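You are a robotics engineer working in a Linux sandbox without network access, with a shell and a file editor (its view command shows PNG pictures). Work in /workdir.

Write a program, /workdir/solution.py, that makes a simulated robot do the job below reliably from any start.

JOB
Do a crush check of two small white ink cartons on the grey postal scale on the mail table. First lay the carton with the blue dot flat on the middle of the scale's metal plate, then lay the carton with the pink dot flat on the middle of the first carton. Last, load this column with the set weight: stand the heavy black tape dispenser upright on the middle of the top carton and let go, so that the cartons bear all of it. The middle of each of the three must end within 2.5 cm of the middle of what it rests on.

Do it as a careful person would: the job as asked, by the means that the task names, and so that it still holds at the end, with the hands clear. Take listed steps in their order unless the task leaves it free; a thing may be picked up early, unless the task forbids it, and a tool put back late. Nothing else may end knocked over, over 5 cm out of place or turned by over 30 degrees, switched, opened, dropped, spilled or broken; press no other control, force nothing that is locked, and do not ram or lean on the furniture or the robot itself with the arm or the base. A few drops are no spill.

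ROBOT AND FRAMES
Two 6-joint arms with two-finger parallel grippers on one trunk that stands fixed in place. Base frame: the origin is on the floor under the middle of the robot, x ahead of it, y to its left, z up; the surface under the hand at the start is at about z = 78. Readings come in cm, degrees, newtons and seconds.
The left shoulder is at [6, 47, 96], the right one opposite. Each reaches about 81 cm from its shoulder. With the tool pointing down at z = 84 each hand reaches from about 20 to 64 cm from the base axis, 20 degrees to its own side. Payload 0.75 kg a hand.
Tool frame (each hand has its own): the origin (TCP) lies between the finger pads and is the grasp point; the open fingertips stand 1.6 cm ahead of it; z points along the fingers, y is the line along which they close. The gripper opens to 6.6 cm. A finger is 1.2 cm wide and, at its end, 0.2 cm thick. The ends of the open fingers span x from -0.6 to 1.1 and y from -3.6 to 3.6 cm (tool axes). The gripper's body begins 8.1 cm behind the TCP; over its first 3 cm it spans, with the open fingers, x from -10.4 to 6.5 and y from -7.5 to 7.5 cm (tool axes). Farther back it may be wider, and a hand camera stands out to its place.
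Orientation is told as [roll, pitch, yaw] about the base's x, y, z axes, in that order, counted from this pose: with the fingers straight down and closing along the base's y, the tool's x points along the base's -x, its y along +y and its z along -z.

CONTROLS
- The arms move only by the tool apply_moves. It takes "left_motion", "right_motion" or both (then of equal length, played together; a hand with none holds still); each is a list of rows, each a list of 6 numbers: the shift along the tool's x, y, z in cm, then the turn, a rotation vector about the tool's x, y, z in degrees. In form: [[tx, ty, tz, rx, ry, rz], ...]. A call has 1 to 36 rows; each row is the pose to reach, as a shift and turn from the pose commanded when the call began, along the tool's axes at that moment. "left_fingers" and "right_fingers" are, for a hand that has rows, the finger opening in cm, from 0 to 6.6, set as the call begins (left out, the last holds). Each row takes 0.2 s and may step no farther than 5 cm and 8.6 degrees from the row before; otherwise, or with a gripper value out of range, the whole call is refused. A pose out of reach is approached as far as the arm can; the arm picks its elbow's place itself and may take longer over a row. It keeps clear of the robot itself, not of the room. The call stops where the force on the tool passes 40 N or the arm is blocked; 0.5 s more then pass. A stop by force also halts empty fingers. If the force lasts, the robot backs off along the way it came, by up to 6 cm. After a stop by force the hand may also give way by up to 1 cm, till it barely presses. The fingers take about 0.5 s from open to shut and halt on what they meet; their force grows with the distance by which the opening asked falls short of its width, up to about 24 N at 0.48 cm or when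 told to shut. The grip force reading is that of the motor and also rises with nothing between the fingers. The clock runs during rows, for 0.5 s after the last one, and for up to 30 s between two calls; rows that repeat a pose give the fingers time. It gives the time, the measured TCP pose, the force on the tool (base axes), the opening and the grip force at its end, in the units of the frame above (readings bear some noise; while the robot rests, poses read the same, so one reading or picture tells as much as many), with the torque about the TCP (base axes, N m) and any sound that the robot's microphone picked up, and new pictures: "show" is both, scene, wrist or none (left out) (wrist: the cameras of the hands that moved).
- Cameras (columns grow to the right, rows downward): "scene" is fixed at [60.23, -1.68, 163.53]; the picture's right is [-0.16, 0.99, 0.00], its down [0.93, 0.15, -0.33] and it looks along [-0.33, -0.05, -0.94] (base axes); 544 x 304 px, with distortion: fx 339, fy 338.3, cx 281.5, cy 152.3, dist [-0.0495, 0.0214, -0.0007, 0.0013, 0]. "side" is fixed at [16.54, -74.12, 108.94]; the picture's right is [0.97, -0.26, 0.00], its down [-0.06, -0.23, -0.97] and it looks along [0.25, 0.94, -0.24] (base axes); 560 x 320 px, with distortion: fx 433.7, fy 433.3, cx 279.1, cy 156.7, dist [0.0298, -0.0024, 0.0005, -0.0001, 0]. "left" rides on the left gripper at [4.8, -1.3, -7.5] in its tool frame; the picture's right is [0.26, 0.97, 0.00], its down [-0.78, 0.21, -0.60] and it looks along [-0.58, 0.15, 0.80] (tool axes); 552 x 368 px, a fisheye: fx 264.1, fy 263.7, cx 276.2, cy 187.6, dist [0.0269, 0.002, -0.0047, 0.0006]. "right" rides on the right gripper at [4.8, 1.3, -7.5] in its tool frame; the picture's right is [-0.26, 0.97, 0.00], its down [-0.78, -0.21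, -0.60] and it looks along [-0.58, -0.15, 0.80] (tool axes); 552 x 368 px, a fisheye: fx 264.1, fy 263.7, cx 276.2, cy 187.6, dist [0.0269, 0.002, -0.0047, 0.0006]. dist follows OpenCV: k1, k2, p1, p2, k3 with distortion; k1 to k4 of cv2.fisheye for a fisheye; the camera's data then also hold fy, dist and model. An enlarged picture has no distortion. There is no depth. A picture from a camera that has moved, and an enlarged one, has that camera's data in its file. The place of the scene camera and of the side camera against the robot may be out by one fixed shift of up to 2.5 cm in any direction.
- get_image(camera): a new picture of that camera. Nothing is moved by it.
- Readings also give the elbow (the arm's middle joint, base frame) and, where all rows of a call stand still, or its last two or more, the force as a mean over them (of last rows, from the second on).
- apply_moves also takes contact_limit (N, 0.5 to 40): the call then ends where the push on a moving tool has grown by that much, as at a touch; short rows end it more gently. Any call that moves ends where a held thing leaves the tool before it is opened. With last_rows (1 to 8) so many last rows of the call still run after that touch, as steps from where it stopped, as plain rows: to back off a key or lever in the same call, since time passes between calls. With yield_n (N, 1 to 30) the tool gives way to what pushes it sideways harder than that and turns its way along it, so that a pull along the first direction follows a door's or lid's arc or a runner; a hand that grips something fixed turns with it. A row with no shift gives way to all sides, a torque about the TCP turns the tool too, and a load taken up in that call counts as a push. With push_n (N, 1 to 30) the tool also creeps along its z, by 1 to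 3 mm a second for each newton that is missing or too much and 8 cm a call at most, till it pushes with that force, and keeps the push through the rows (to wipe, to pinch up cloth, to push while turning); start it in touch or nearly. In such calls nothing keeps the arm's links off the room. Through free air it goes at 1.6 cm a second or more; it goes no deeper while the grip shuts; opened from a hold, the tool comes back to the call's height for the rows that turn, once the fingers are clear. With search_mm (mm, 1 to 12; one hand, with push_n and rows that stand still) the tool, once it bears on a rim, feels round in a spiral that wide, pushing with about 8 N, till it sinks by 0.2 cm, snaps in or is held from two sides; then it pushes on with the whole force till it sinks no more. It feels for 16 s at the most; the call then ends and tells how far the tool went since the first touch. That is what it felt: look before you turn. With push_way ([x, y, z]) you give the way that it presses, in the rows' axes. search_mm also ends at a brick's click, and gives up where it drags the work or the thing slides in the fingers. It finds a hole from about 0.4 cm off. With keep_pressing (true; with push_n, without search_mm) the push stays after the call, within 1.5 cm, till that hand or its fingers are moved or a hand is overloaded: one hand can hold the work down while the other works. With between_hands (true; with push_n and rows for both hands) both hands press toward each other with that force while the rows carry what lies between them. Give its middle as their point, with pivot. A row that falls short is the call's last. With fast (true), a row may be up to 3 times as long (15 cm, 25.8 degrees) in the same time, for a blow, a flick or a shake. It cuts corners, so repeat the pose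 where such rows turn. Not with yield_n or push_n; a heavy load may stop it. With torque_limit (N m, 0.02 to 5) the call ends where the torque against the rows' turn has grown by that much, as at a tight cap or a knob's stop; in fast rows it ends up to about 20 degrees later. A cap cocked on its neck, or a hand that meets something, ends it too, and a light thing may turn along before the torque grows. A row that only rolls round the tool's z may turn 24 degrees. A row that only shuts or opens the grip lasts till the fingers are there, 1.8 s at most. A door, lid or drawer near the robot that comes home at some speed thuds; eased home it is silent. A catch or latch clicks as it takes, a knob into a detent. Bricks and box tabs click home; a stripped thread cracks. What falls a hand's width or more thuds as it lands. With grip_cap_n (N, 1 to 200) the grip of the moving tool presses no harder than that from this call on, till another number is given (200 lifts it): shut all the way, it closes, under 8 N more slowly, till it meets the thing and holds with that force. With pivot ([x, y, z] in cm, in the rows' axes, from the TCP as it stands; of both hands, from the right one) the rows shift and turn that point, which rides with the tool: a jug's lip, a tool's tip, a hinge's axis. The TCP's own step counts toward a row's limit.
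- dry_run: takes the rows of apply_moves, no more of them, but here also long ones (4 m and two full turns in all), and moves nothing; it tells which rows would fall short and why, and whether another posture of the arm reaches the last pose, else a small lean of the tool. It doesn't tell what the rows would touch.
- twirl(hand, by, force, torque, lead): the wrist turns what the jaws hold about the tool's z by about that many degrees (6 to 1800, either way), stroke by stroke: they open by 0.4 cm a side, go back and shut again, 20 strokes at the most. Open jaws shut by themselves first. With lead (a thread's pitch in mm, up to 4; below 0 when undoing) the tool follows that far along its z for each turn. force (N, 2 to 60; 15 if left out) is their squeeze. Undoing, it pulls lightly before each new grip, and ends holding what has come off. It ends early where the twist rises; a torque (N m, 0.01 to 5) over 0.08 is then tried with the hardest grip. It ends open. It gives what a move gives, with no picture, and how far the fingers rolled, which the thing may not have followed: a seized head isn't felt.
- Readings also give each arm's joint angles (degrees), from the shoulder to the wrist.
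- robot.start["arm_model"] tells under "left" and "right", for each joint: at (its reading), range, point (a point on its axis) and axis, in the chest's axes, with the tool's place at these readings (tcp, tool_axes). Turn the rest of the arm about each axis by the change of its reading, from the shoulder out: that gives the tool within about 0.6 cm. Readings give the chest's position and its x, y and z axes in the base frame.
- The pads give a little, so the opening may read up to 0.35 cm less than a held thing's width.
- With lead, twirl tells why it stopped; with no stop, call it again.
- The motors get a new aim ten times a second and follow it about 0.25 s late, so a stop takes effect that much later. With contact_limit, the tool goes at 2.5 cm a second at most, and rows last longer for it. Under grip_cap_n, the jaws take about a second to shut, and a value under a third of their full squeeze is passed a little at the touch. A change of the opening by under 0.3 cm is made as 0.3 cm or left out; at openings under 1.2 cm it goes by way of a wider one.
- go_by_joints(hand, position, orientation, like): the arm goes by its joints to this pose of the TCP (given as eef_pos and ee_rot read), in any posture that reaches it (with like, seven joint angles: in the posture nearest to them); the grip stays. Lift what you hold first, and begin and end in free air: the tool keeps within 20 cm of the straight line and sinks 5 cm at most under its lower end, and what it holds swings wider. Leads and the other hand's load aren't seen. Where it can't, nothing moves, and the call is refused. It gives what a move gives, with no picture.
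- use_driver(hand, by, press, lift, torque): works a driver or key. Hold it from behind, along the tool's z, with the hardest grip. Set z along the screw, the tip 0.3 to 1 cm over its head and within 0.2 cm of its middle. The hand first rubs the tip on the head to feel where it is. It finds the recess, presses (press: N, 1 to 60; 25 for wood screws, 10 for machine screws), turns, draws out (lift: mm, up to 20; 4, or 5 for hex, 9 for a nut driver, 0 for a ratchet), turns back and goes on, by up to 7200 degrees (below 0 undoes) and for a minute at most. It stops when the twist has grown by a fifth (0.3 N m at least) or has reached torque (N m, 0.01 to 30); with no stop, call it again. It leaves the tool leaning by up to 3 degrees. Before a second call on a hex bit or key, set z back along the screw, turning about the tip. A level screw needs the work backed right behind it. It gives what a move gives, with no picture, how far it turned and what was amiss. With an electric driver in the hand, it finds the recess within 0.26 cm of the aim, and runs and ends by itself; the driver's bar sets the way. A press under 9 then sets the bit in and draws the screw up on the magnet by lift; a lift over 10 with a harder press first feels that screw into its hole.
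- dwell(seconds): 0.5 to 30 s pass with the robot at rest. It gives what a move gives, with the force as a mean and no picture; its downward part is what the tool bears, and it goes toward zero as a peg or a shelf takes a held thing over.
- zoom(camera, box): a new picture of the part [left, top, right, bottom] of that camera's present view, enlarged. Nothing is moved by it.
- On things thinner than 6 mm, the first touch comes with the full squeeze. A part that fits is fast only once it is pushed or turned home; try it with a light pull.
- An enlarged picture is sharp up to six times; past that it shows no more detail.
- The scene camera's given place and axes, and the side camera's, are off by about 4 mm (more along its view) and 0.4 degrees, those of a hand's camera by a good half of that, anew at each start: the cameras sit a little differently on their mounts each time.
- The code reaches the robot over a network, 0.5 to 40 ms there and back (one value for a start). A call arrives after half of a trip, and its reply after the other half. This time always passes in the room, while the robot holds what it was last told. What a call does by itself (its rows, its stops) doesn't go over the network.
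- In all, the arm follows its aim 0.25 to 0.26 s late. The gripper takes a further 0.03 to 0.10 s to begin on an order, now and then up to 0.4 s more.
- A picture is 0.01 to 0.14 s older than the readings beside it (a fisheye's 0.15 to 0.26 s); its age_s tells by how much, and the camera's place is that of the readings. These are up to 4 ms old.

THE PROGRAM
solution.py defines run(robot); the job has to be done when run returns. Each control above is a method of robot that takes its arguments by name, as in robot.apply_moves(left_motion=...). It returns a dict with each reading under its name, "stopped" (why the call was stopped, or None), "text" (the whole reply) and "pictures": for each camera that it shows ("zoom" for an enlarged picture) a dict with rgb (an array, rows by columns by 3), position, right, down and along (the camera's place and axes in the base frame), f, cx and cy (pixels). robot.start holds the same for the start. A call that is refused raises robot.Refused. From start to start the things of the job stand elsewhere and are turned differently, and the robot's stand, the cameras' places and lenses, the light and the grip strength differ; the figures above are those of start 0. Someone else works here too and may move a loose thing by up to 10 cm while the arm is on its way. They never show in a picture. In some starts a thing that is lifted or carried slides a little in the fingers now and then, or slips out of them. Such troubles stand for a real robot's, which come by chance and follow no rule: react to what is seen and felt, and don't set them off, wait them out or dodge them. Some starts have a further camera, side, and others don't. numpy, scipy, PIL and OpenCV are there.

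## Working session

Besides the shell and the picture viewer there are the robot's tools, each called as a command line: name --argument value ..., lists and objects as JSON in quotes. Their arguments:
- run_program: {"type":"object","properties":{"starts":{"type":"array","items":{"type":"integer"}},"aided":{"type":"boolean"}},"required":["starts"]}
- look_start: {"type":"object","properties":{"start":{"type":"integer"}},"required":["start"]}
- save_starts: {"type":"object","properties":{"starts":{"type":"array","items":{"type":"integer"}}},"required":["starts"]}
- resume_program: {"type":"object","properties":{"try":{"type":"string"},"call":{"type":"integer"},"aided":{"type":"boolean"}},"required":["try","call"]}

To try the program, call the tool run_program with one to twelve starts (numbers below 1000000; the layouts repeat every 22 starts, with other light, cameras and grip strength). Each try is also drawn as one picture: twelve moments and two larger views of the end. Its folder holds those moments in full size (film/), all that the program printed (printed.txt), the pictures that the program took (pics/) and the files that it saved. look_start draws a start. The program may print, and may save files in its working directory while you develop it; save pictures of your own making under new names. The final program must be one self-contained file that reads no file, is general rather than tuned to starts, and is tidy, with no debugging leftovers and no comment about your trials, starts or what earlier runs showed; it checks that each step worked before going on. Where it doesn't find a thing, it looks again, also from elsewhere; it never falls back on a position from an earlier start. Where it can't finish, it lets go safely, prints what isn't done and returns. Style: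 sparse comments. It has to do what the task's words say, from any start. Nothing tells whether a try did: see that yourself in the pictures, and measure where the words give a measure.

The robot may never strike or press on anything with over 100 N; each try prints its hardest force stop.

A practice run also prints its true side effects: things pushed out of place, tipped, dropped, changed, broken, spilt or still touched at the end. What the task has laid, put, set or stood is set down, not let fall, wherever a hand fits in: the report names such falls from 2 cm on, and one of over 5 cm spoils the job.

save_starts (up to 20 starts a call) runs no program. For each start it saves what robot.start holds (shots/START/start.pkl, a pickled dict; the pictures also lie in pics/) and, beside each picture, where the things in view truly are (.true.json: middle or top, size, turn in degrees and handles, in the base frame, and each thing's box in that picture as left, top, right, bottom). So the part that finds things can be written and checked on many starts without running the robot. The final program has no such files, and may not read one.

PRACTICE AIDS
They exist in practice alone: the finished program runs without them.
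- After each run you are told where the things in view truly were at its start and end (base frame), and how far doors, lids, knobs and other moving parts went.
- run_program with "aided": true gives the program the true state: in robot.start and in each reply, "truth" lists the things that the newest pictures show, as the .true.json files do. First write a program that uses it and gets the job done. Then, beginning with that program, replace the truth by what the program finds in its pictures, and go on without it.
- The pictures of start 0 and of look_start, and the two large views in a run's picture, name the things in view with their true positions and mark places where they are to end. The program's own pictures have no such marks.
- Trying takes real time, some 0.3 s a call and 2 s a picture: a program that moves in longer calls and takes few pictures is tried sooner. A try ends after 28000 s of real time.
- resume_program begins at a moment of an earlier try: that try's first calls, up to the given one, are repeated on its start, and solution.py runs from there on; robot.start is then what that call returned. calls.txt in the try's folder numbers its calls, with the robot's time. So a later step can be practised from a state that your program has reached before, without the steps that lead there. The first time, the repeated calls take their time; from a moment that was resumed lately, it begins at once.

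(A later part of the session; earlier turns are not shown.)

```bash
cd /workdir; cat src/e_arm.py
```

```text
# ---------------------------------------------------------------- arms

FULL_OPEN = 6.6
TIP = np.array([0.35, 0.0, 1.55])
WRIST = 20.0
REACH = 58.5


class Setback(Exception):
    """A step did not work out. The job goes on from what is seen next."""


def tool_pose(position, orientation):
    return pose(position, Rotation.from_euler("xyz", orientation, degrees=True).as_rotvec(degrees=True)) @ TOOL_DOWN


def fingers_at(x, y, z, heading, pitch):
    """The tool pose with its fingertips at a point, leaning forward along the heading."""
    return flat(x, y, z, heading) @ pose(turn=(0, -pitch, 0)) @ TOOL_DOWN @ pose(-TIP)


def finger_points(side, opening, levels, across=2):
    """Points round one finger, at levels measured up from its tip."""
    return [(x, side * (opening / 2 + y), TIP[2] - u) for u in levels
            for x in np.linspace(-0.15 - 0.33 * u, 0.85 + 0.33 * u, across)
            for y in (0.085 * u, min(0.22 + 0.43 * u, 2.7))]


class Fingertips:
    """The outline of the open fingertips in the hand's own camera."""

    def edges(self, eye):
        lines = [("rim", (-1.12, 3.555, -1.445), (-0.13, 3.3, 1.555), (-1, -1, 0), 0.2),
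                 ("mark", (-0.13, 3.3, 1.555), (0.82, 3.3, 1.555), (0, 0, 1), 0.12),
                 ("rim", (0.85, 3.5, 1.555), (1.45, 4.79, -1.445), (1, 1, 0), 0.2)]
        edges = []
        for mirror in np.array([(1, 1, 1), (1, -1, 1)], float):
            for name, a, b, outward, spacing in lines:
                points, tangents = along([a * mirror, b * mirror], spacing)
                edges.append(Edges(name, points, tangents, np.tile(outward * mirror, (len(points), 1)), DARKER))
        return edges


class Link:
    """The robot, with its newest readings."""

    def __init__(self, robot):
        self.robot, self.now = robot, dict(robot.start)

    def call(self, name, **arguments):
        try:
            reply = getattr(self.robot, name)(**arguments)
        except self.robot.Refused as refusal:
            raise Setback(f"{name} was refused: {refusal}") from None
        self.now.update(reply)
        return reply

    def picture(self, camera, box=None):
        if box:
            return self.call("zoom", camera=camera, box=box)["pictures"]["zoom"]
        return self.call("get_image", camera=camera)["pictures"][camera]


class Arm:
    """One arm.

    Its joints stick, so every command leads each joint by the lag last seen on it.
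    The hand is turned from its reading by `error`, which the pictures tell.
    """
    joints = [0, 1, 3, 4, 5, 6]

    def __init__(self, link, side):
        self.link, self.side = link, side
        model = link.now["arm_model"][side]
        chest = np.array(link.now["chest position"])
        self.zero = np.array(model["at"])[self.joints]
        self.pivots = np.array(model["point"])[self.joints] + chest
        self.axes = unit(np.array(model["axis"])[self.joints])
        self.tcp = np.array(model["tcp"]) + chest
        self.shoulder = self.pivots[1]
        self.error = np.zeros(6)
        self.aim, self.aim_known = self.reading, False
        self.lag = np.array([[-0.2, -1.6, -0.5, -0.2, -0.4, -0.3], [0.2, 0.6, 0.6, 0.2, 0.3, 0.2]])
        self.mount, self.mount_quality = np.eye(4), 0.0
        self.lens = View(link.now["pictures"][side])
        self.lens.move(inv(self.reading))
        lens_y = self.lens.position[1]
        self.body = np.vstack([box_points((-2, -7.5, -10), (2, 7.5, -7.1)),
                               box_points((3.9, lens_y - 1.4, -9.6), (6.5, lens_y + 1.4, -7.3)),
                               box_points((-11.3, -2.5, -13.4), (-4, 2.5, -9.2), 2),
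                               box_points((-3.5, -3.5, -22), (3.5, 3.5, -10), 4)])
        self.open_hand, self.shut_hand = (
            np.vstack([self.body] + [finger_points(s, opening, np.arange(0, 7.1, 0.5), 4) for s in (-1, 1)])
            for opening in (FULL_OPEN, 0))
        self.load, self.held = None, None

    def read(self, name):
        return self.link.now[f"{self.side}_{name}"]

    @property
    def reading(self):
        return tool_pose(self.read("eef_pos"), self.read("ee_rot"))

    @property
    def tool(self):
        return nudged(self.reading, self.error)

    @property
    def angles(self):
        return np.array(self.read("joint angles"))[self.joints]

    def bearing(self, point):
        return np.degrees(np.arctan2(point[1] - self.shoulder[1], point[0] - self.shoulder[0]))

    def stretch(self, T):
        """From the shoulder to the wrist, with the tool at T."""
        return T[..., :3, 3] - WRIST * T[..., :3, 2] @ pose(turn=self.error[3:])[:3, :3] - self.shoulder

    def spare(self, T):
        """Reach left over with the tool at T; negative also where the wrist would be wound too far."""
        stretch = self.stretch(T)
        wound = (unit(stretch[..., :2]) * unit(-T[..., :2, 0])).sum(-1) < 0.05
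        return np.where(wound, -99, REACH - np.linalg.norm(stretch, axis=-1))

    def jacobian(self, angles):
        T, pivots, axes = np.eye(4), [], []
        for pivot, axis, angle in zip(self.pivots, self.axes, angles - self.zero):
            pivots.append(apply(T, pivot))
            axes.append(T[:3, :3] @ axis)
            T = T @ pose(pivot, axis * angle) @ pose(-pivot)
        return np.vstack([np.radians(np.cross(axes, apply(T, self.tcp) - pivots)).T, np.transpose(axes)])

    @staticmethod
    def in_joints(J, step):
        return np.linalg.solve(J.T @ J + 1e-5 * np.eye(6), J.T @ step)

    def anchor(self):
        """Make the commanded pose known exactly. Only in free air."""
        if self.aim_known:
            return
        position = np.add(self.read("eef_pos"), UP).round(2).tolist()
        orientation = list(self.read("ee_rot"))
        try:
            reply = self.link.call("go_by_joints", hand=self.side, position=position, orientation=orientation,
                                   like=list(self.read("joint angles")))
        except Setback:
            return
        self.aim, self.aim_known = tool_pose(position, orientation), not reply["stopped"]

    def slack(self):
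        return self.in_joints(self.jacobian(self.angles), difference(self.aim, self.reading))

    def send(self, poses, **options):
        for k in range(0, len(poses), 36):
            part = poses[k:k + 36]
            rows = [np.r_[D[:3, 3], turn_of(D)].tolist() for D in inv(self.aim) @ np.array(part)]
            reply = self.link.call("apply_moves", **{f"{self.side}_motion": rows}, **options)
            self.aim = part[-1]
            if reply["stopped"] or "as far as the arm can" in reply["text"]:
                self.aim, self.aim_known = self.reading, False
                raise Setback(f"the {self.side} arm stopped: {reply['stopped'] or 'out of reach'}")

    def follow(self, path, learn=True):
        """Take the tool through the path's poses, one a row."""
        angles, here, slack = self.angles, self.reading, self.slack()
        J, poses, run = self.jacobian(angles), [], np.zeros(6)
        for T in (nudged(T, -self.error) for T in path):
            step = self.in_joints(J, difference(T, here))
            rising, moving = step > 0, abs(step) > 0.04
            lead = np.where(rising, np.maximum(self.lag[1], slack), np.minimum(self.lag[0], slack))
            slack = np.where(moving, lead, slack)
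            if not poses:
                poses.append(nudged(here, J @ slack))
            run = np.where(moving, np.where(run * step > 0, run, 0) + step, run)
            angles, here = angles + step, T
            J = self.jacobian(angles)
            poses.append(nudged(T, J @ slack))
        before = self.angles
        self.send(self.in_short_rows(poses + poses[-1:]))
        if learn:
            slack = self.slack()
            for j in np.flatnonzero((abs(run) > 0.15) & (abs(self.angles - before) > 0.15)):
                way = int(run[j] > 0)
                change = 0.7 * (slack[j] - self.lag[way, j])
                self.lag[way, j] += change
                self.lag[1 - way, j] += 0.4 * change
            self.lag = np.sort(np.clip(self.lag, -4.5, 4.5), 0)

    def in_short_rows(self, poses):
        rows, last = [], self.aim
        for T in poses:
            step = difference(T, last)
            n = int(max(np.linalg.norm(step[:3]) / 4.5, np.linalg.norm(step[3:]) / 8)) + 1
            rows += between(last, T, np.arange(1, n + 1) / n)
            last = T
        return rows

    def move(self, targets, pace, learn=True):
        """Straight moves at about `pace` cm a row, each eased at both ends."""
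        path = [self.tool]
        for target in targets:
            step = difference(target, path[-1])
            n = int(max(np.linalg.norm(step[:3]) / pace, np.linalg.norm(step[3:]) / (2 * pace))) + 1
            t = np.arange(1, n + 1) / n
            if n > 3:
                t = np.arange(1, n + 3) / (n + 2)
                t = 0.5 * t + 0.25 * (1 - np.cos(np.pi * t))
            path += between(path[-1], target, t)
        self.follow(path[1:], learn)

    def miss(self, target):
        """How far the fingertips are from where the target has them, in the target's axes."""
        return apply(inv(target) @ self.tool, TIP) - TIP

    def settle(self, target, within, pace=1.0):
        for _ in range(4):
            if (abs(self.miss(target)) < within).all() and np.linalg.norm(difference(target, self.tool)[3:]) < 1.2:
                return
            self.move([target], pace)

    def touch_down(self, target, deepest):
        """Lower the tool in small steps to the target and beyond, till it is held up. False if it never is."""
        height = self.tool[2, 3] - target[2, 3]
        while height > -deepest:
            height -= 0.35
            self.follow([raised(target, height)], learn=False)
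            if self.tool[2, 3] - target[2, 3] - height > 0.35:
                return True
        return False

    def ease(self):
        """Take the strain off the joints where they stand."""
        self.send(self.in_short_rows([nudged(self.reading, self.jacobian(self.angles) @ self.lag.mean(0))]))

    def fingers(self, opening):
        self.send([self.aim] * 5, **{f"{self.side}_fingers": opening})

    def grips(self):
        return 5.2 < self.read("opening") < 6.3 and self.read("grip_force") > 8

    def look(self, points=None):
        """A view from the hand, enlarged round the points if any are given."""
        box = None
        if points is not None:
            tips = [(0, -4.5, 0), (0, 4.5, 0), (-1, 0, 0)]
            box = self.lens.box_round(np.vstack([apply(inv(self.tool), points), tips]))
        view = View(self.link.picture(self.side, box))
        reading, opening = self.reading, self.read("opening")
        if opening > FULL_OPEN - 0.1 and self.mount_quality < 0.95:
            tips = fit(view, Fingertips(), reading @ self.mount, reading, (0.3, 0.3, 0.3, 0.02, 0.02, 0.02),
                       (0.5, 0.4, 0.3, 0.2, 0.1, 0.05))
            if tips.quality > max(0.7, self.mount_quality):
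                self.mount, self.mount_quality = inv(reading) @ tips.pose, tips.quality
        view.move(self.tool @ inv(reading @ self.mount))
        for side in (-1, 1):
            root = [(x, side * (opening / 2 + 0.5), -7) for x in (-2.5, 2.5)]
            view.hide(apply(self.tool, finger_points(side, opening, (0, 5.7)) + root))
        return view

    def straighten(self, view, seen, yaw=None):
        """Learn the hand's error from a thing seen that stands level, at a known yaw if one is given."""
        level = flat(*seen[:3, 3], yaw_of(seen) if yaw is None else yaw)
        before = self.tool
        error = np.r_[0, 0, 0, turn_of(level @ inv(seen) @ pose(turn=self.error[3:]))]
        if np.linalg.norm(error[3:5]) < 10 and abs(error[5]) < 10:
            self.error = error
        change = self.tool @ inv(before)
        view.move(change)
        return change @ seen
```

```bash
cd /workdir; cat src/f_plan.py
```

```text
# ---------------------------------------------------------------- planning

class Room:
    """What is known of the table. The machines behind the scale count as one wall."""

    def __init__(self):
        self.scale = Scale("scale")
        self.layers = [Carton("blue carton", (-1.0, 0.0, 1.0)), Carton("pink carton", (1.0, -1.0, 0.0)),
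                       Dispenser("tape dispenser")]
        self.things = [self.scale] + self.layers
        self.front, self.back = 29.0, 62.0

    def bound(self):
        x = self.scale.pose[0, 3]
        self.front, self.back = x - 22, x + 12

    def others(self, thing=None):
        return [other for other in self.things if other is not thing and other.pose is not None]

    def distance(self, points, skip=None):
        """From each point to the nearest thing, or to the robot's own platform."""
        platform = box_distance(points, (-50, -70, 0), (18, 70, 84))
        return np.min([platform] + [other.distance(apply(inv(other.pose), points)) for other in self.others(skip)], 0)

    def clearance(self, points, skip=None):
        return min(self.distance(points, skip).min(), self.back - points[:, 0].max())

    def support(self, thing):
        return self.things[self.things.index(thing) - 1]

    def floor(self, thing, point):
        """The height at which a thing would rest at a point."""
        lower = [other for other in self.things[:self.things.index(thing)] if other.pose is not None]
        return max([TABLE] + [other.top()[2, 3] for other in lower if other.under(point)])

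    def above(self, thing):
        return [other for other in self.others(thing) if other.pose[2, 3] > thing.top()[2, 3] - 1
                and thing.distance(apply(inv(thing.pose) @ other.pose, other.hull(2))).min() < 1.5]

    def seated(self, thing, within):
        support = self.support(thing)
        return (apart(thing.pose, support.pose) < within and tilt_of(thing.pose) < 7
                and abs(thing.pose[2, 3] - support.top()[2, 3]) < 1.1)


class Move:
    """A thing taken with `grip`, the tool's pose on it, and carried or slid to `goal`."""

    def __init__(self, kind, arm, thing, grip, goal, cost):
        self.kind, self.arm, self.thing, self.grip, self.goal, self.cost = kind, arm, thing, grip, goal, cost


def cheapest(moves):
    return min((move for move in moves if move and move.cost < np.inf), key=lambda move: move.cost, default=None)


class Planner:
    """Chooses the next move: onto the column, or first to a place from which that can be done."""

    def __init__(self, room, arms, stacker):
        self.room, self.arms, self.stacker = room, arms, stacker

    def next_move(self, thing):
        move = self.stack(thing, thing.pose) if self.stacker in self.arms else None
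        if move is None or move.cost > 2.5:
            move = cheapest([move, self.relay(thing)])
        if move is None or move.cost > 4:
            move = cheapest([move, self.slide(thing)])
        loose = [other for other in self.room.layers if other is not thing and not self.room.seated(other, 2.5)]
        for other in sorted(loose, key=lambda other: apart(other.pose, thing.pose)):
            move = move or self.relay(other, away_from=thing)
        return move

    def cost(self, arm, thing, T, hand):
        spare = arm.spare(T)
        gap = self.room.clearance(apply(T, hand), thing) - 0.6 if spare > 0 else 0
        return 0.3 * max(0, 2.5 - spare) + 1.5 * max(0, 0.8 - gap) if gap > 0 else np.inf

    def grips(self, arm, thing, at):
        """The ways in which an arm can take the thing at a pose, with their costs."""
        for x, z, pitch, cost in thing.holds:
            for heading in (0, 180):
                grip = fingers_at(x, 0, z, heading, pitch)
                if arm.spare(at @ grip) > 0 and thing.distance(apply(grip, arm.body)).min() > 0.6:
                    total = cost + self.cost(arm, thing, at @ grip, arm.open_hand)
                    if total < np.inf:
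                        yield total, grip

    def stack(self, thing, at):
        arm, support = self.stacker, self.room.support(thing)
        top = support.top()[:3, 3]
        yaw = arm.bearing(top) if support is self.room.scale else yaw_of(support.pose)
        return cheapest(Move("stack", arm, thing, grip, goal, cost + self.cost(arm, thing, goal @ grip, arm.body))
                        for cost, grip in self.grips(arm, thing, at) for goal in (flat(*top, yaw), flat(*top, yaw + 180)))

    def spots(self, thing, away_from):
        """Free places on the table beside the scale, with a cost for crowding."""
        room, middle = self.room, self.room.scale.pose[1, 3]
        spots = np.array([flat(x, y, TABLE, yaw) for x in np.arange(room.front + 5, room.back - 6, 2)
                          for y in np.arange(middle - 34, middle - 12, 2) for yaw in range(-180, 180, 15)])
        points = np.einsum("sij,pj->spi", spots[:, :3, :3], thing.hull(2.5)) + spots[:, None, :3, 3]
        gap = np.minimum(room.distance(points, thing).min(1), points[..., 0].min(1) - room.front + 2)
        gap = np.minimum(gap, room.back - points[..., 0].max(1))
        if away_from:
            gap = np.minimum(gap, away_from.distance(apply(inv(away_from.pose), points)).min(1) - 5)
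        free = gap > 2.2
        return spots[free], 0.5 * np.maximum(0, 4 - gap[free])

    def relay(self, thing, away_from=None):
        takes = [(cost, grip, arm) for arm in self.arms for cost, grip in self.grips(arm, thing, thing.pose)]
        if not takes:
            return None
        spots, crowding = self.spots(thing, away_from)
        later = np.max([self.stacker.spare(spots @ fingers_at(0, 0, 1, heading, 25)) for heading in (0, 180)], 0)
        turn = abs(wrapped(np.degrees(np.arctan2(spots[:, 1, 0], spots[:, 0, 0])) - yaw_of(thing.pose)))
        way = np.linalg.norm(spots[:, :2, 3] - thing.pose[:2, 3], axis=1)
        effort = 1.2 + crowding + 0.005 * turn + 0.02 * way
        moves = []
        for cost, grip, arm in sorted(takes, key=lambda take: take[0])[:3]:
            spare = arm.spare(spots @ grip)
            for k in np.argsort(effort + 0.3 * np.maximum(0, 3 - later) + 0.3 * np.maximum(0, 3 - spare))[:5]:
                then = self.stack(thing, spots[k])
                total = cost + effort[k] + self.cost(arm, thing, spots[k] @ grip, arm.open_hand)
                moves.append(Move("relay", arm, thing, grip, spots[k], total + (then.cost if then else 5 if away_from else np.inf)))
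        return cheapest(moves)

    def slide(self, thing):
        """Draw a carton by its top, with shut fingers, to where it can be taken."""
        if not isinstance(thing, Carton):
            return None
        room, start = self.room, thing.pose
        presses = []
        for arm in self.arms:
            for pitch, turn in ((25, 0), (35, 0), (45, 0), (35, -25), (35, 25)):
                T = fingers_at(*thing.top()[:3, 3], arm.bearing(start[:3, 3]) + turn, pitch)
                presses.append((self.cost(arm, thing, T, arm.open_hand) + 0.01 * (pitch + abs(turn)), T, arm))
        presses.sort(key=lambda press: press[0])
        hull = apply(start, thing.hull(1.5))
        least = min(1.0, room.distance(hull, thing).min() - 0.1)
        moves = []
        for length in (3, 5, 7, 10, 13):
            for angle in np.radians(np.arange(90, 271, 22.5)):
                shifts = [pose((s * np.cos(angle), s * np.sin(angle), 0)) for s in np.linspace(0, length, 7)[1:]]
                if apply(shifts[-1], hull)[:, 0].min() < room.front or any(
                        room.distance(apply(shift, hull), thing).min() < least for shift in shifts):
                    continue
                goal = shifts[-1] @ start
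                then = self.stack(thing, goal)
                later = then.cost if then else 3 + min([np.inf] + [c for arm in self.arms for c, _ in self.grips(arm, thing, goal)])
                for cost, T, arm in presses:
                    if cost + later < np.inf and all(self.cost(arm, thing, shift @ T, arm.shut_hand) < np.inf for shift in shifts):
                        moves.append(Move("slide", arm, thing, inv(start) @ T, goal, 1.2 + cost + later + 0.06 * length))
                        break
        return cheapest(moves)
```

```bash
cd /workdir; cat src/g_job.py
```

```text
# ---------------------------------------------------------------- the job

WORK_AREA = (24, 70, -48, 38)
SURE = 0.6


def round_about(T, size):
    x, y = T[:2, 3]
    return x - size, x + size, y - size, y + size


def turned_like(thing, T, like):
    """A carton looks the same from both ends."""
    return T @ flat(0, 0, 0, 180) if isinstance(thing, Carton) and T[:3, 0] @ like[:3, 0] < 0 else T


class Job:
    def __init__(self, robot):
        self.link, self.room = Link(robot), Room()
        self.arms = [Arm(self.link, side) for side in ("left", "right")]
        self.scene, self.scene_shift = View(robot.start["pictures"]["scene"]), np.eye(4)
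        self.stacker = None

    # -- getting about

    def drawn_in(self, arm, T, points):
        """The pose, moved as far as needed into reach and off the machines."""
        T = pose((min(0, self.room.back - 1.5 - apply(T, points)[:, 0].max()), 0, 0)) @ T
        for _ in range(3):
            stretch = arm.stretch(T)
            T = pose(unit(stretch * (1, 1, 0)) * min(0, REACH - np.linalg.norm(stretch))) @ T
        return T

    def travel(self, arm, target):
        """Rise, cross at the lowest clear level and come down to the target."""
        points = arm.open_hand if arm.load is None else np.vstack([arm.open_hand, apply(arm.held, arm.load.hull(2))])
        here, target = arm.tool, self.drawn_in(arm, target, points)
        for level in np.arange(max(here[2, 3], target[2, 3]), 112, 0.7):
            start, end = (self.drawn_in(arm, raised(T, level - T[2, 3]), points) for T in (here, target))
            swept = np.vstack([apply(T, points) for T in between(start, end, np.linspace(0, 1, 3 + int(apart(start, end) / 2)))])
            if min(self.room.distance(swept, arm.load).min(), swept[:, 2].min() - TABLE) > 2.4:
                break
        arm.move([start, end, target], 2.0 if arm.load else 3.5)
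        if arm.load and not arm.grips():
            raise Setback(f"the {arm.load.name} has left the fingers")

    def park(self, arms):
        for arm in arms:
            rest = fingers_at(25, 45 * np.sign(arm.shoulder[1]), 103, 0, 0)
            if apart(arm.tool, rest) > 5:
                arm.anchor()
                high = self.drawn_in(arm, raised(arm.tool, max(0, 101 - arm.tool[2, 3])), arm.open_hand)
                arm.move([high, rest], 3.5)

    def work_with(self, arm):
        self.park([other for other in self.arms if other is not arm])
        arm.anchor()

    # -- looking

    def spot(self, view, thing, area, slack):
        """A sure sighting of the thing within the area, on the table or on another thing."""
        places = [(area, TABLE)] + [(round_about(other.pose, other.size[0] / 2 + 3), other.top()[2, 3])
                                    for other in self.room.others(thing) if not isinstance(other, Dispenser)]
        if thing.pose is not None:
            places.sort(key=lambda place: abs(place[1] - thing.pose[2, 3]) + apart(thing.pose, flat(np.mean(place[0][:2]), np.mean(place[0][2:]), 0, 0)) / 50)
        best = None
        for place, z in places[:1] if thing is self.room.scale else places:
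            seen = search(view, thing, place, z, slack)
            if seen and seen.shown > 0.5 and seen.quality > (best.quality if best else SURE):
                best = seen
                if best.quality > 0.85:
                    break
        return best

    def overviews(self):
        """Sets of views of the table: first from the scene camera, then from the hands."""
        x0, x1, y0, y1 = WORK_AREA
        self.park(self.arms)
        views = []
        for y in np.linspace(y0, y1 - 42, 3):
            box = self.scene.box_round(apply(inv(self.scene_shift), box_points((x0, y, TABLE), (x1, y + 42, TABLE + 6), 99)), 0)
            if box:
                views.append(View(self.link.picture("scene", box)))
                views[-1].move(self.scene_shift)
        yield views, (5, 5, 0.7, 0.7, 0.7, 20)
        left, right = self.arms
        for arm, x, y, heading in ((left, 32, 0, -10), (right, 32, -20, 0), (right, 42, -8, 20), (left, 40, 16, -20),
                                   (right, 44, -28, 10), (left, 22, 6, -25), (right, 22, -16, 20)):
            self.work_with(arm)
            self.travel(arm, fingers_at(x, y, 99, heading, 0))
            yield [arm.look()], (5, 5, 1.5, 3, 3, 20)

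    def survey(self, things):
        missing = list(things)
        for views, slack in self.overviews():
            for thing in list(missing):
                sightings = [seen for view in views if (seen := self.spot(view, thing, WORK_AREA, slack))]
                if sightings:
                    T = max(sightings, key=lambda seen: seen.quality * seen.shown).pose
                    thing.pose = levelled(T, self.room.floor(thing, T[:3, 3]))
                    missing.remove(thing)
            missing = [thing for thing in missing if thing.pose is None or not self.room.above(thing)]
            if not missing:
                return
        raise Setback("not found: " + ", ".join(thing.name for thing in missing))

    def find_plate(self):
        """Measure the scale from close by, which also tells the scene camera's true place."""
        room, arm = self.room, self.stacker
        self.work_with(arm)
        self.travel(arm, room.scale.pose @ fingers_at(-13, 0, 17, 0, 0))
        view = arm.look()
        seen = self.spot(view, room.scale, round_about(room.scale.pose @ pose((-12, 0, 0)), 14), (5, 5, 1.5, 3, 3, 20))
        if seen is None:
            room.scale.pose = None
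            raise Setback("the scale is not where it seemed to be")
        measured = arm.straighten(view, seen.pose, yaw_of(room.scale.pose))
        if apart(measured, room.scale.pose) < 4.5:
            self.scene_shift = pose((measured - room.scale.pose)[:3, 3] * (1, 1, 0)) @ self.scene_shift
            for thing in room.layers:
                thing.pose = self.scene_shift @ thing.pose
        room.scale.pose = levelled(measured)
        room.bound()

    def accept(self, arm, view, thing, seen):
        T = turned_like(thing, seen.pose, thing.pose)
        T = arm.straighten(view, T, yaw_of(thing.pose) if apart(T, thing.pose) < 2.5 and abs(wrapped(yaw_of(T) - yaw_of(thing.pose))) < 9 else None)
        thing.pose = T if tilt_of(T) > 7 else levelled(T)

    def inspect(self, arm, thing):
        """Find the thing from the hand above it, and its neighbours in the same picture."""
        room, view = self.room, arm.look()
        seen = self.spot(view, thing, round_about(thing.pose, 14), (5, 5, 1.5, 3, 3, 20))
        if seen is None:
            raise Setback(f"the {thing.name} is not where it was")
        self.accept(arm, view, thing, seen)
        for other in room.others(thing):
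            if apart(other.pose, thing.pose) < 24 and (other is room.scale or not room.above(other)):
                self.refresh(view, other)

    def refresh(self, view, thing):
        room = self.room
        if thing is room.scale:
            view = view.without(apply(other.pose, other.hull()) for other in room.others(thing))
        seen = fit(view, thing, thing.pose, thing.pose, (1, 1, 0.3, 0.7, 0.7, 2))
        if seen.shown > 0.4 and (seen.rim > 0.8 if thing is room.scale else seen.quality > SURE):
            thing.pose = levelled(seen.pose)
        elif thing is not room.scale:
            seen = search(view, thing, round_about(thing.pose, 12), thing.pose[2, 3], (5, 5, 0.5, 1, 1, 20))
            if seen and seen.shown > 0.6 and seen.quality > 0.75:
                thing.pose = levelled(seen.pose)

    def measure_load(self, arm, view):
        """Where the held thing now sits in the fingers."""
        expected = arm.tool @ arm.held
        best = None
        for slid, turned in ((0, 0), (0.8, 0), (0, 12), (0, -12), (0, 25), (0, -25)):
            start = arm.tool @ pose((0, 0, slid), (0, turned, 0)) @ arm.held
            seen = fit(view, arm.load, start, start, (1, 1, 1, 6, 6, 2))
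            if best is None or seen.quality > best.quality + 0.1:
                best = seen
            if best.quality > 0.85:
                break
        if best.quality > 0.4:
            arm.held = inv(arm.tool) @ best.pose

    # -- handling

    def plan(self, thing, arm=None):
        """The next move for a thing, by the arm that is already there unless the other does it much better."""
        move = Planner(self.room, self.arms, self.stacker).next_move(thing)
        if move is None:
            raise Setback(f"no way to take the {thing.name}")
        if arm not in (None, move.arm):
            own = Planner(self.room, [arm], self.stacker).next_move(thing)
            if own and own.cost < move.cost + 2.5:
                return own
        return move

    def approach(self, thing):
        """Bring a hand over the thing, and settle the move by what is seen from there."""
        move = self.plan(thing)
        for _ in range(4):
            arm, subject = move.arm, move.thing
            self.work_with(arm)
            self.travel(arm, raised(subject.pose @ move.grip, subject.look_height + 5))
            self.inspect(arm, subject)
            move = self.plan(thing, arm)
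            if move.arm is arm and move.thing is subject and apart(subject.pose @ move.grip, arm.tool) < 5:
                return move
        raise Setback(f"no steady view of the {thing.name}")

    def line_up(self, move):
        """Look closely from just above the hold. Gives the tool's pose there."""
        arm, thing = move.arm, move.thing
        above = raised(thing.pose @ move.grip, thing.look_height)
        arm.move([raised(above, 1.5), above], 1.5)
        arm.settle(above, (0.4, 0.2, 0.4))
        view = arm.look(apply(thing.pose, thing.hull()))
        seen = fit(view, thing, thing.pose, thing.pose, (2, 2, 1, 2, 2, 4))
        if seen.quality < 0.45 or apart(seen.pose, thing.pose) > 1.2:
            raise Setback(f"the {thing.name} has shifted")
        self.accept(arm, view, thing, seen)
        return thing.pose @ move.grip

    def take(self, move):
        arm, thing, target = move.arm, move.thing, self.line_up(move)
        heights = np.linspace(thing.look_height, 0, int(thing.look_height) + 1)
        for height, lower in zip(heights, heights[1:]):
            arm.settle(raised(target, height), (0.4, 0.12, 0.4), 0.6)
            arm.move([raised(target, lower)], 0.6)
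            if arm.tool[2, 3] - target[2, 3] - lower > 0.6:
                raise Setback(f"the fingers are held up beside the {thing.name}")
        arm.settle(target, (0.4, 0.2, 0.2), 0.6)
        held = inv(arm.tool) @ thing.pose
        arm.fingers(0)
        if not arm.grips():
            raise Setback(f"the fingers missed the {thing.name}")
        arm.load, arm.held = thing, held
        arm.move([raised(arm.tool, 1.5)], 0.7)

    def set_down(self, arm, goal):
        thing, room = arm.load, self.room
        self.travel(arm, raised(goal @ inv(arm.held), 3))
        view = arm.look()
        self.measure_load(arm, view)
        if goal[2, 3] > TABLE + 2:
            hidden = [apply(arm.tool @ arm.held, thing.hull())] + [apply(t.pose, t.hull()) for t in room.others(thing)[1:]]
            seen = fit(view.without(hidden), room.scale, room.scale.pose, room.scale.pose, (1, 1, 0.5, 2, 2, 2))
            if seen.rim > 0.8 and seen.shown > 0.2:
                arm.straighten(view, seen.pose, yaw_of(room.scale.pose))
        target = goal @ inv(arm.held)
        arm.move([raised(target, 2), raised(target, 1.2)], 0.7)
        arm.settle(raised(target, 1.2), (0.3, 0.3, 0.4), 0.6)
        if not arm.touch_down(target, 1.6):
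            raise Setback(f"nothing bears the {thing.name}")
        self.let_go(arm)
        self.travel(arm, raised(target, thing.look_height + 5))
        self.inspect(arm, thing)

    def let_go(self, arm):
        thing, rests = arm.load, levelled(arm.tool @ arm.held)
        arm.ease()
        arm.fingers(FULL_OPEN)
        thing.pose, arm.load = rests, None
        arm.move([raised(arm.tool, thing.look_height)], 0.7)

    def slide(self, move):
        arm, thing, target = move.arm, move.thing, self.line_up(move)
        arm.fingers(0)
        arm.move([raised(target, 1.0)], 0.7)
        if not arm.touch_down(target, 1.2):
            raise Setback(f"the fingertips did not meet the {thing.name}")
        pressing = raised(target, arm.tool[2, 3] - target[2, 3] - 0.5)
        shift = pose((move.goal - thing.pose)[:3, 3] * (1, 1, 0))
        arm.move([shift @ pressing], 0.7, learn=False)
        thing.pose = shift @ thing.pose
        arm.move([raised(arm.tool, 3)], 1)
        arm.fingers(FULL_OPEN)

    # -- the whole

    def next_thing(self):
        for thing in self.room.layers:
            if not self.room.seated(thing, 1.7):
                return thing
        return None

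    def advance(self):
        """Do one step. True when the column stands."""
        room = self.room
        if room.scale.pose is None:
            self.survey(room.things)
            self.stacker = min(self.arms, key=lambda arm: np.linalg.norm(arm.shoulder - room.scale.pose[:3, 3]))
            room.bound()
            self.find_plate()
        thing = self.next_thing()
        if thing is None:
            self.park(self.arms)
            return True
        move = self.approach(thing)
        print(f"{move.kind}: {move.thing.name}, {move.arm.side} hand")
        if move.kind == "slide":
            self.slide(move)
        else:
            self.take(move)
            self.set_down(move.arm, move.goal)
        return False

    def recover(self):
        for arm in self.arms:
            if arm.load and arm.grips():
                raise SystemError("holding")
            arm.load = None
            if arm.read("opening") < FULL_OPEN - 0.1:
                arm.fingers(FULL_OPEN)
            if arm.tool[2, 3] < 99:
                arm.move([self.drawn_in(arm, raised(arm.tool, 6), arm.open_hand)], 1.5)
        if self.room.scale.pose is not None:
            self.survey(self.room.layers[::-1])

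    def run(self):
        trouble = False
        for _ in range(16):
            try:
                if trouble:
                    self.recover()
                trouble = False
                if self.advance():
                    print("done")
                    return
            except Setback as setback:
                print(setback)
                trouble = True


def run(robot):
    Job(robot).run()
```

```bash
cd /workdir; cat dev/wrap.py dev/collect.py dev/data.py dev/t_sc.py dev/t_wr.py dev/util.py dev/mp.py; ls runs; cat dev/t_plan.py
```

```text
"""dev wrapper: logs what the core does, next to the truth where there is any"""
import sys,time,pickle,traceback,builtins
import numpy as np, core
from core import *
from util import tpose
np.set_printoptions(precision=2,suppress=True,linewidth=200)
TN={'blue carton':'cyan ink box','pink carton':'magenta ink box','tape dispenser':'tape dispenser','scale':'postal scale pan'}
LOG=[None]; ST={'n':0,'truth':{}, 'depth':0,'t':0}
def log(*a): print(*a,file=LOG[0],flush=True)
def ps(T): return 'None' if T is None else f"({T[0,3]:.1f},{T[1,3]:.1f},{T[2,3]:.1f} y{yaw_of(T):.0f} t{tilt_of(T):.1f})"
def tr(name):
    t=ST['truth'].get(TN.get(name))
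    if not t: return ''
    T=tpose(t); return f" TRUE({T[0,3]:.1f},{T[1,3]:.1f},{T[2,3]:.1f} y{yaw_of(T):.0f} t{t.get('tilt',0)})@{t['_n']}"
def hook(owner,name,after=None,before=None):
    f=getattr(owner,name)
    def g(*a,**k):
        if before: before(*a,**k)
        r=f(*a,**k)
        if after: after(r,*a,**k)
        return r
    setattr(owner,name,g)
def called(r,link,name,**k):
    ST['n']+=1; ST['t']=link.now['time']
    for t in r.get('truth',[]) or []: t['_n']=ST['n']; ST['truth'][t['name']]=t
    side='left' if 'left_motion' in k or k.get('hand')=='left' or k.get('camera')=='left' else 'right'
    if name in('zoom','get_image'): log(f"  #{ST['n']} {name} {k}"); return
    n=link.now
    log(f"  #{ST['n']} {n['time']:.1f}s {side[0]} {len(k.get(side+'_motion',[]))}r {np.array(n[side+'_eef_pos'])} F{np.array(n[side+'_ft_force'])} o{n[side+'_opening']:.2f}",r['stopped'] or '', *[l for l in r['text'].split('\n') if 'sound' in l.lower() or 'hear' in l.lower() or 'as far' in l])
def searching(*a,**k): ST['depth']+=1
def searched(r,view,thing,area,z,*a,**k):
    ST['depth']-=1
    log(f"    search {thing.name} z{z:.1f}:",'None' if r is None else f"{ps(r.pose)} m{r.mark:.2f} r{r.rim:.2f} s{r.shown:.2f}",tr(thing.name))
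def fitted(r,view,thing,*a,**k):
    if ST['depth']==0 and hasattr(thing,'name'): log(f"    fit {thing.name}: {ps(r.pose)} m{r.mark:.2f} r{r.rim:.2f} s{r.shown:.2f}",tr(thing.name))
def planned(m,job,*a):
    T=m.grip; tip=apply(T,TIP)
    log(f"plan {m.kind} {m.thing.name} {m.arm.side} x{tip[0]:.1f} z{tip[2]:.1f} p{np.degrees(np.arccos(-T[2,2])):.0f} h{yaw_of(T@TOOL_DOWN):.0f} c{m.cost:.1f} from {ps(m.thing.pose)} to {ps(m.goal)}")
VIEWS=[]
def looked(v,arm,*a):
    VIEWS.append(dict(n=ST['n'],side=arm.side,tool=arm.tool,axes=v.axes,position=v.position,opening=arm.read('opening'),load=arm.load and arm.load.name,held=arm.held,truth=dict(ST['truth']),poses={t.name:t.pose for t in JOB[0].room.things}))
JOB=[None]
def install():
    hook(Link,'call',called); hook(core,'search',searched,searching); hook(core,'fit',fitted); hook(Job,'plan',planned); hook(Arm,'look',looked)
    hook(Job,'__init__',lambda r,job,*a: JOB.__setitem__(0,job))
    hook(Arm,'straighten',lambda r,arm,*a: log('    error',arm.side,arm.error[3:],'->',ps(r),'mount',arm.mount[:3,3],f'{arm.mount_quality:.2f}'))
    hook(Job,'measure_load',lambda r,job,arm,*a: log('    held after',arm.held[:3,3],turn_of(arm.held@inv(ST['held']))),lambda job,arm,*a: (ST.__setitem__('held',arm.held),log('    held before',arm.held[:3,3])))
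    hook(Arm,'touch_down',lambda r,arm,target,*a: log('    touch',r,f'{arm.tool[2,3]-target[2,3]:.2f}','miss',arm.miss(target),'lag',arm.lag.round(1).tolist()))
    hook(Arm,'fingers',None,lambda arm,o,**k: log('  fingers',o))
    for n in ('survey','find_plate','approach','line_up','take','set_down','slide','recover'):
        hook(Job,n,None,lambda *a,n=n,**k: log(n.upper()))
    core.print=lambda *a: (log('PRINT',*a),builtins.print(*a))
def run(robot):
    LOG[0]=open('log.txt','w'); ST.update(n=0,truth={},depth=0); VIEWS.clear()
    if not getattr(core,'_hooked',0): install(); core._hooked=1
    for t in robot.start.get('truth',[]) or []: t['_n']=0; ST['truth'][t['name']]=t
    t0=time.time()
    try: core.run(robot)
    except Exception: traceback.print_exc(limit=-3); log(traceback.format_exc())
    pickle.dump(VIEWS,open('views.pkl','wb'))
    log(f"real {time.time()-t0:.0f}s"); LOG[0].close()
from util import *
import time
TN={'blue carton':'blue','pink carton':'pink','tape dispenser':'disp','scale':'scale'}
def pack(v): 
    v=copy.copy(v); v.rgb=v.rgb.astype(np.float16); return v
def run(robot):
    t0=time.time(); job=Job(robot); room=job.room; out=[]; G={}
    def upd():
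        for t in job.link.now.get('truth',[]):
            for k,n in NAMES.items():
                if t['name']==n: G[k]=tpose(t)
    upd()
    def keep(kind,v,arm=None,target=None): upd(); out.append(dict(kind=kind,view=pack(v),truth=dict(G),tool=arm and arm.tool,side=arm and arm.side,target=target))
    views,_=next(job.overviews())
    for v in views: keep('scene',v)
    for th in room.things: th.pose=G[TN[th.name]]
    room.bound(); L,R=job.arms; job.stacker=L
    try:
        job.travel(L,room.scale.pose@fingers_at(-13,0,17,0,0)); keep('plate',L.look(),L,'scale')
        job.travel(L,fingers_at(36,0,101,-20,0)); keep('over',L.look(),L)
        moves=sorted([job.plan(th) for th in room.layers],key=lambda m:m.arm.side)
        for m in moves:
            arm,th=m.arm,m.thing; job.work_with(arm)
            job.travel(arm,raised(th.pose@m.grip,th.look_height+5)); keep('hover',arm.look(),arm,TN[th.name])
            if apart(G[TN[th.name]],th.pose)>1: print('MOVED',th.name,difference(G[TN[th.name]],th.pose)); th.pose=G[TN[th.name]]; continue
            job.travel(arm,raised(th.pose@m.grip,th.look_height+1)); keep('close',arm.look(apply(th.pose,th.hull())),arm,TN[th.name])
            if apart(G[TN[th.name]],th.pose)>1: print('MOVED late',th.name,difference(G[TN[th.name]],th.pose))
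        job.work_with(R); job.travel(R,fingers_at(38,-20,101,20,0)); keep('over',R.look(),R)
    except Setback as e: print(e)
    pickle.dump(out,open('data.pkl','wb')); print(f'{time.time()-t0:.0f}s')
from util import *
import os
def load(pattern='010_*'):
    out=[]
    for f in sorted(glob.glob(f'/workdir/runs/{pattern}/data.pkl'),key=lambda f:int(f.split('start')[1].split('/')[0])):
        s=int(f.split('start')[1].split('/')[0])
        for i,d in enumerate(pickle.load(open(f,'rb'))):
            d['view'].rgb=d['view'].rgb.astype(np.float32); d['id']=f'{s}.{i}'; d['start']=s; out.append(d)
    return out
def bgr(v,k=1): return cv2.resize(np.clip(v.rgb[:,:,::-1],0,255).astype(np.uint8),None,fx=k,fy=k,interpolation=cv2.INTER_CUBIC)
def crop(v,th,T,size=380,pad=25,show=True):
    p=v.project(apply(T,th.hull())); lo=np.clip(p.min(0)-pad,0,None).astype(int); hi=(p.max(0)+pad).astype(int)
    k=min(4,size/max(hi-lo)); im=bgr(v,k)
    if show: draw(im,v,th,T,k)
    return im[int(lo[1]*k):int(hi[1]*k),int(lo[0]*k):int(hi[0]*k)][:size,:size].copy()
from data import *
D=load()
for s in sorted({d['start'] for d in D}):
    out=f'{s:2d}'
    for k,th in things().items():
        rs=[(search(d['view'],th,WORK_AREA,78,(5,5,.7,.7,.7,20)),d) for d in D if d['start']==s and d['kind']=='scene']
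        rs=[(r,d) for r,d in rs if r and r.shown>.5]
        if not rs: out+=f' | {k} None'; continue
        r,d=max(rs,key=lambda p:p[0].quality*p[0].shown)
        e=err(r.pose,d['truth'][k],k in('blue','pink')); out+=f' | {k[0]} {e[0]:5.1f}{e[1]:5.1f}{e[2]:5.1f}{e[5]:4.0f} q{r.mark:.2f} {r.rim:.2f}'
    print(out,D[0]['view'].rgb.shape)
from data import *
D=load()
for kind in sys.argv[1:]:
  for d in D:
    if d['kind']!=kind: continue
    k=d['target']; th=things()[k]; G=d['truth'][k]
    r=search(d['view'],th,round_about(G@pose((-12*(k=='scale'),0,0)),14),78,(5,5,1.5,3,3,20))
    if r is None: print(kind,d['id'],k,None); continue
    print(kind,d['id'],d['side'][0],k,err(r.pose,G,k in('blue','pink')).round(1),f'm{r.mark:.2f} r{r.rim:.2f} s{r.shown:.2f}')
import json,glob,pickle,numpy as np,cv2,sys
from core import *
from cam import tile
np.set_printoptions(precision=2,suppress=True,linewidth=200)
NAMES={'blue':'cyan ink box','pink':'magenta ink box','disp':'tape dispenser','scale':'postal scale pan'}
def things(): return {'blue':Carton('blue',(-1.,0,1.)),'pink':Carton('pink',(1.,-1.,0.)),'disp':Dispenser('disp'),'scale':Scale('scale')}
def tpose(t):
    n=t['name']
    if 'ink' in n: return flat(*t['centre'][:2],t['centre'][2]-1.2,t['yaw']-90)
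    if 'disp' in n: return flat(*t['centre'][:2],t['centre'][2]-3.6,t['yaw']+180)
    return flat(*t['top'][:2],78,t['yaw']+90)
def truth(s):
    T={}
    for f in glob.glob(f'/workdir/shots/{s%22}/pics/*.true.json')+glob.glob(f'/workdir/shots/{s%22+22}/pics/*.true.json'):
        for t in json.load(open(f))['things']: T[t['name']]=t
    return {k:tpose(T[n]) for k,n in NAMES.items()}
def draw(im,view,thing,T,k=1):
    tr=Trace(view,thing,T,3)
    for p,n in zip(tr.pixels,tr.names):
        cv2.circle(im,(int(((p[0]+.5)*k-.5)*16),int(((p[1]+.5)*k-.5)*16)),14,{'mark':(0,0,255),'rim':(0,200,0)}.get(n,(255,0,255)),-1,cv2.LINE_AA,4)
    return im
def img(pic,k=1): return cv2.resize(np.ascontiguousarray(pic['rgb'][:,:,::-1]),None,fx=k,fy=k,interpolation=cv2.INTER_CUBIC)
def err(T,G,sym=False):
    d=difference(T,G)
    if sym and abs(d[5])+abs(d[4])+abs(d[3])>90: d=difference(T@flat(0,0,0,180),G)
    return d
class Group(Thing):
    def __init__(s,parts,O): s.parts=[(t,inv(O)@T) for t,T in parts]
    def edges(s,eye):
        out=[]
        for t,T in s.parts:
            for g in t.edges(apply(inv(T),eye)):
                out.append(Edges(g.name,apply(T,g.points),g.tangents@T[:3,:3].T,g.outward@T[:3,:3].T,g.inner,g.weight))
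        return out
def fingers(view,tool,opening=6.6):
    for s in(-1,1):
        o=opening/2
        pts=[(x,s*(o+y),z) for x0,x1,y0,y1,z in [(-0.6,0.9,0,0.3,1.6),(-2.9,3.0,0.4,2.7,-4.0),(-2.5,2.5,0.5,2.7,-7)] for x in(x0,x1) for y in (y0,y1)]
        view.hide(apply(tool,pts))
def toolpose(st,h): return pose(st[h+'_eef_pos'],Rotation.from_euler('xyz',st[h+'_ee_rot'],degrees=True).as_rotvec(degrees=True))@TOOL_DOWN
import sys,glob,cv2,re
from cam import tile
def pictures(run):
    run=glob.glob(f'/workdir/runs/{int(run):03d}_*')[0]
    calls=[int(l.split()[0]) for l in open(run+'/calls.txt') if re.search('zoom|get_image',l)]
    files=sorted((f for f in glob.glob(run+'/pics/*.png') if not f.split('/')[-1].startswith('000')),key=lambda f:int(f.split('/')[-1].split('_')[0]))
    return run,dict(zip(calls,files))
if __name__=='__main__':
    ims=[]
    for a in sys.argv[2:]:
        r,n=a.split(':'); im=cv2.imread(pictures(r)[1][int(n)]); k=min(1,520/im.shape[1],400/im.shape[0]); im=cv2.resize(im,None,fx=k,fy=k,interpolation=cv2.INTER_AREA); cv2.putText(im,a,(4,16),0,.5,(0,255,255),1); ims.append(im)
    cv2.imwrite('/workdir/dev/m1.png',tile(ims,int(sys.argv[1])))
003_start0
004_start0
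005_start0
006_start16
007_start21
008_start1
009_start1
010_start11
010_start12
010_start17
010_start19
010_start2
010_start31
010_start34
010_start37
010_start4
010_start6
from util import *
import time
class R: 
    start=pickle.load(open('/workdir/shots/0/start.pkl','rb'))
def desc(m):
    T=m.grip; tip=apply(T,TIP); pitch=np.degrees(np.arccos(-T[2,2]))
    return f"{m.thing.name[0]}:{m.kind[:3]} {m.arm.side[0]} x{tip[0]:.1f} z{tip[2]:.1f} p{pitch:.0f} c{m.cost:.1f}"+(f" ->({m.goal[0,3]:.0f},{m.goal[1,3]:.0f},{yaw_of(m.goal):.0f})" if m.kind!='stack' else '')
def solve(G):
    link=Link(R); arms=[Arm(link,'left'),Arm(link,'right')]; room=Room()
    for th,k in zip(room.things,('scale','blue','pink','disp')): th.pose=G[k]
    room.bound(); P=Planner(room,arms,arms[0]); out=[]
    for th in room.layers:
        for _ in range(5):
            if room.seated(th,1): break
            m=P.next_move(th)
            if m is None: return False,out+[th.name+' STUCK']
            out.append(desc(m)); m.thing.pose=m.goal
        else: return False,out+['LOOP']
    return True,out
if __name__=='__main__':
  for s in range(22):
    t=time.time(); ok,out=solve(truth(s)); print(s,' | '.join(out),f'{time.time()-t:.1f}s')
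```

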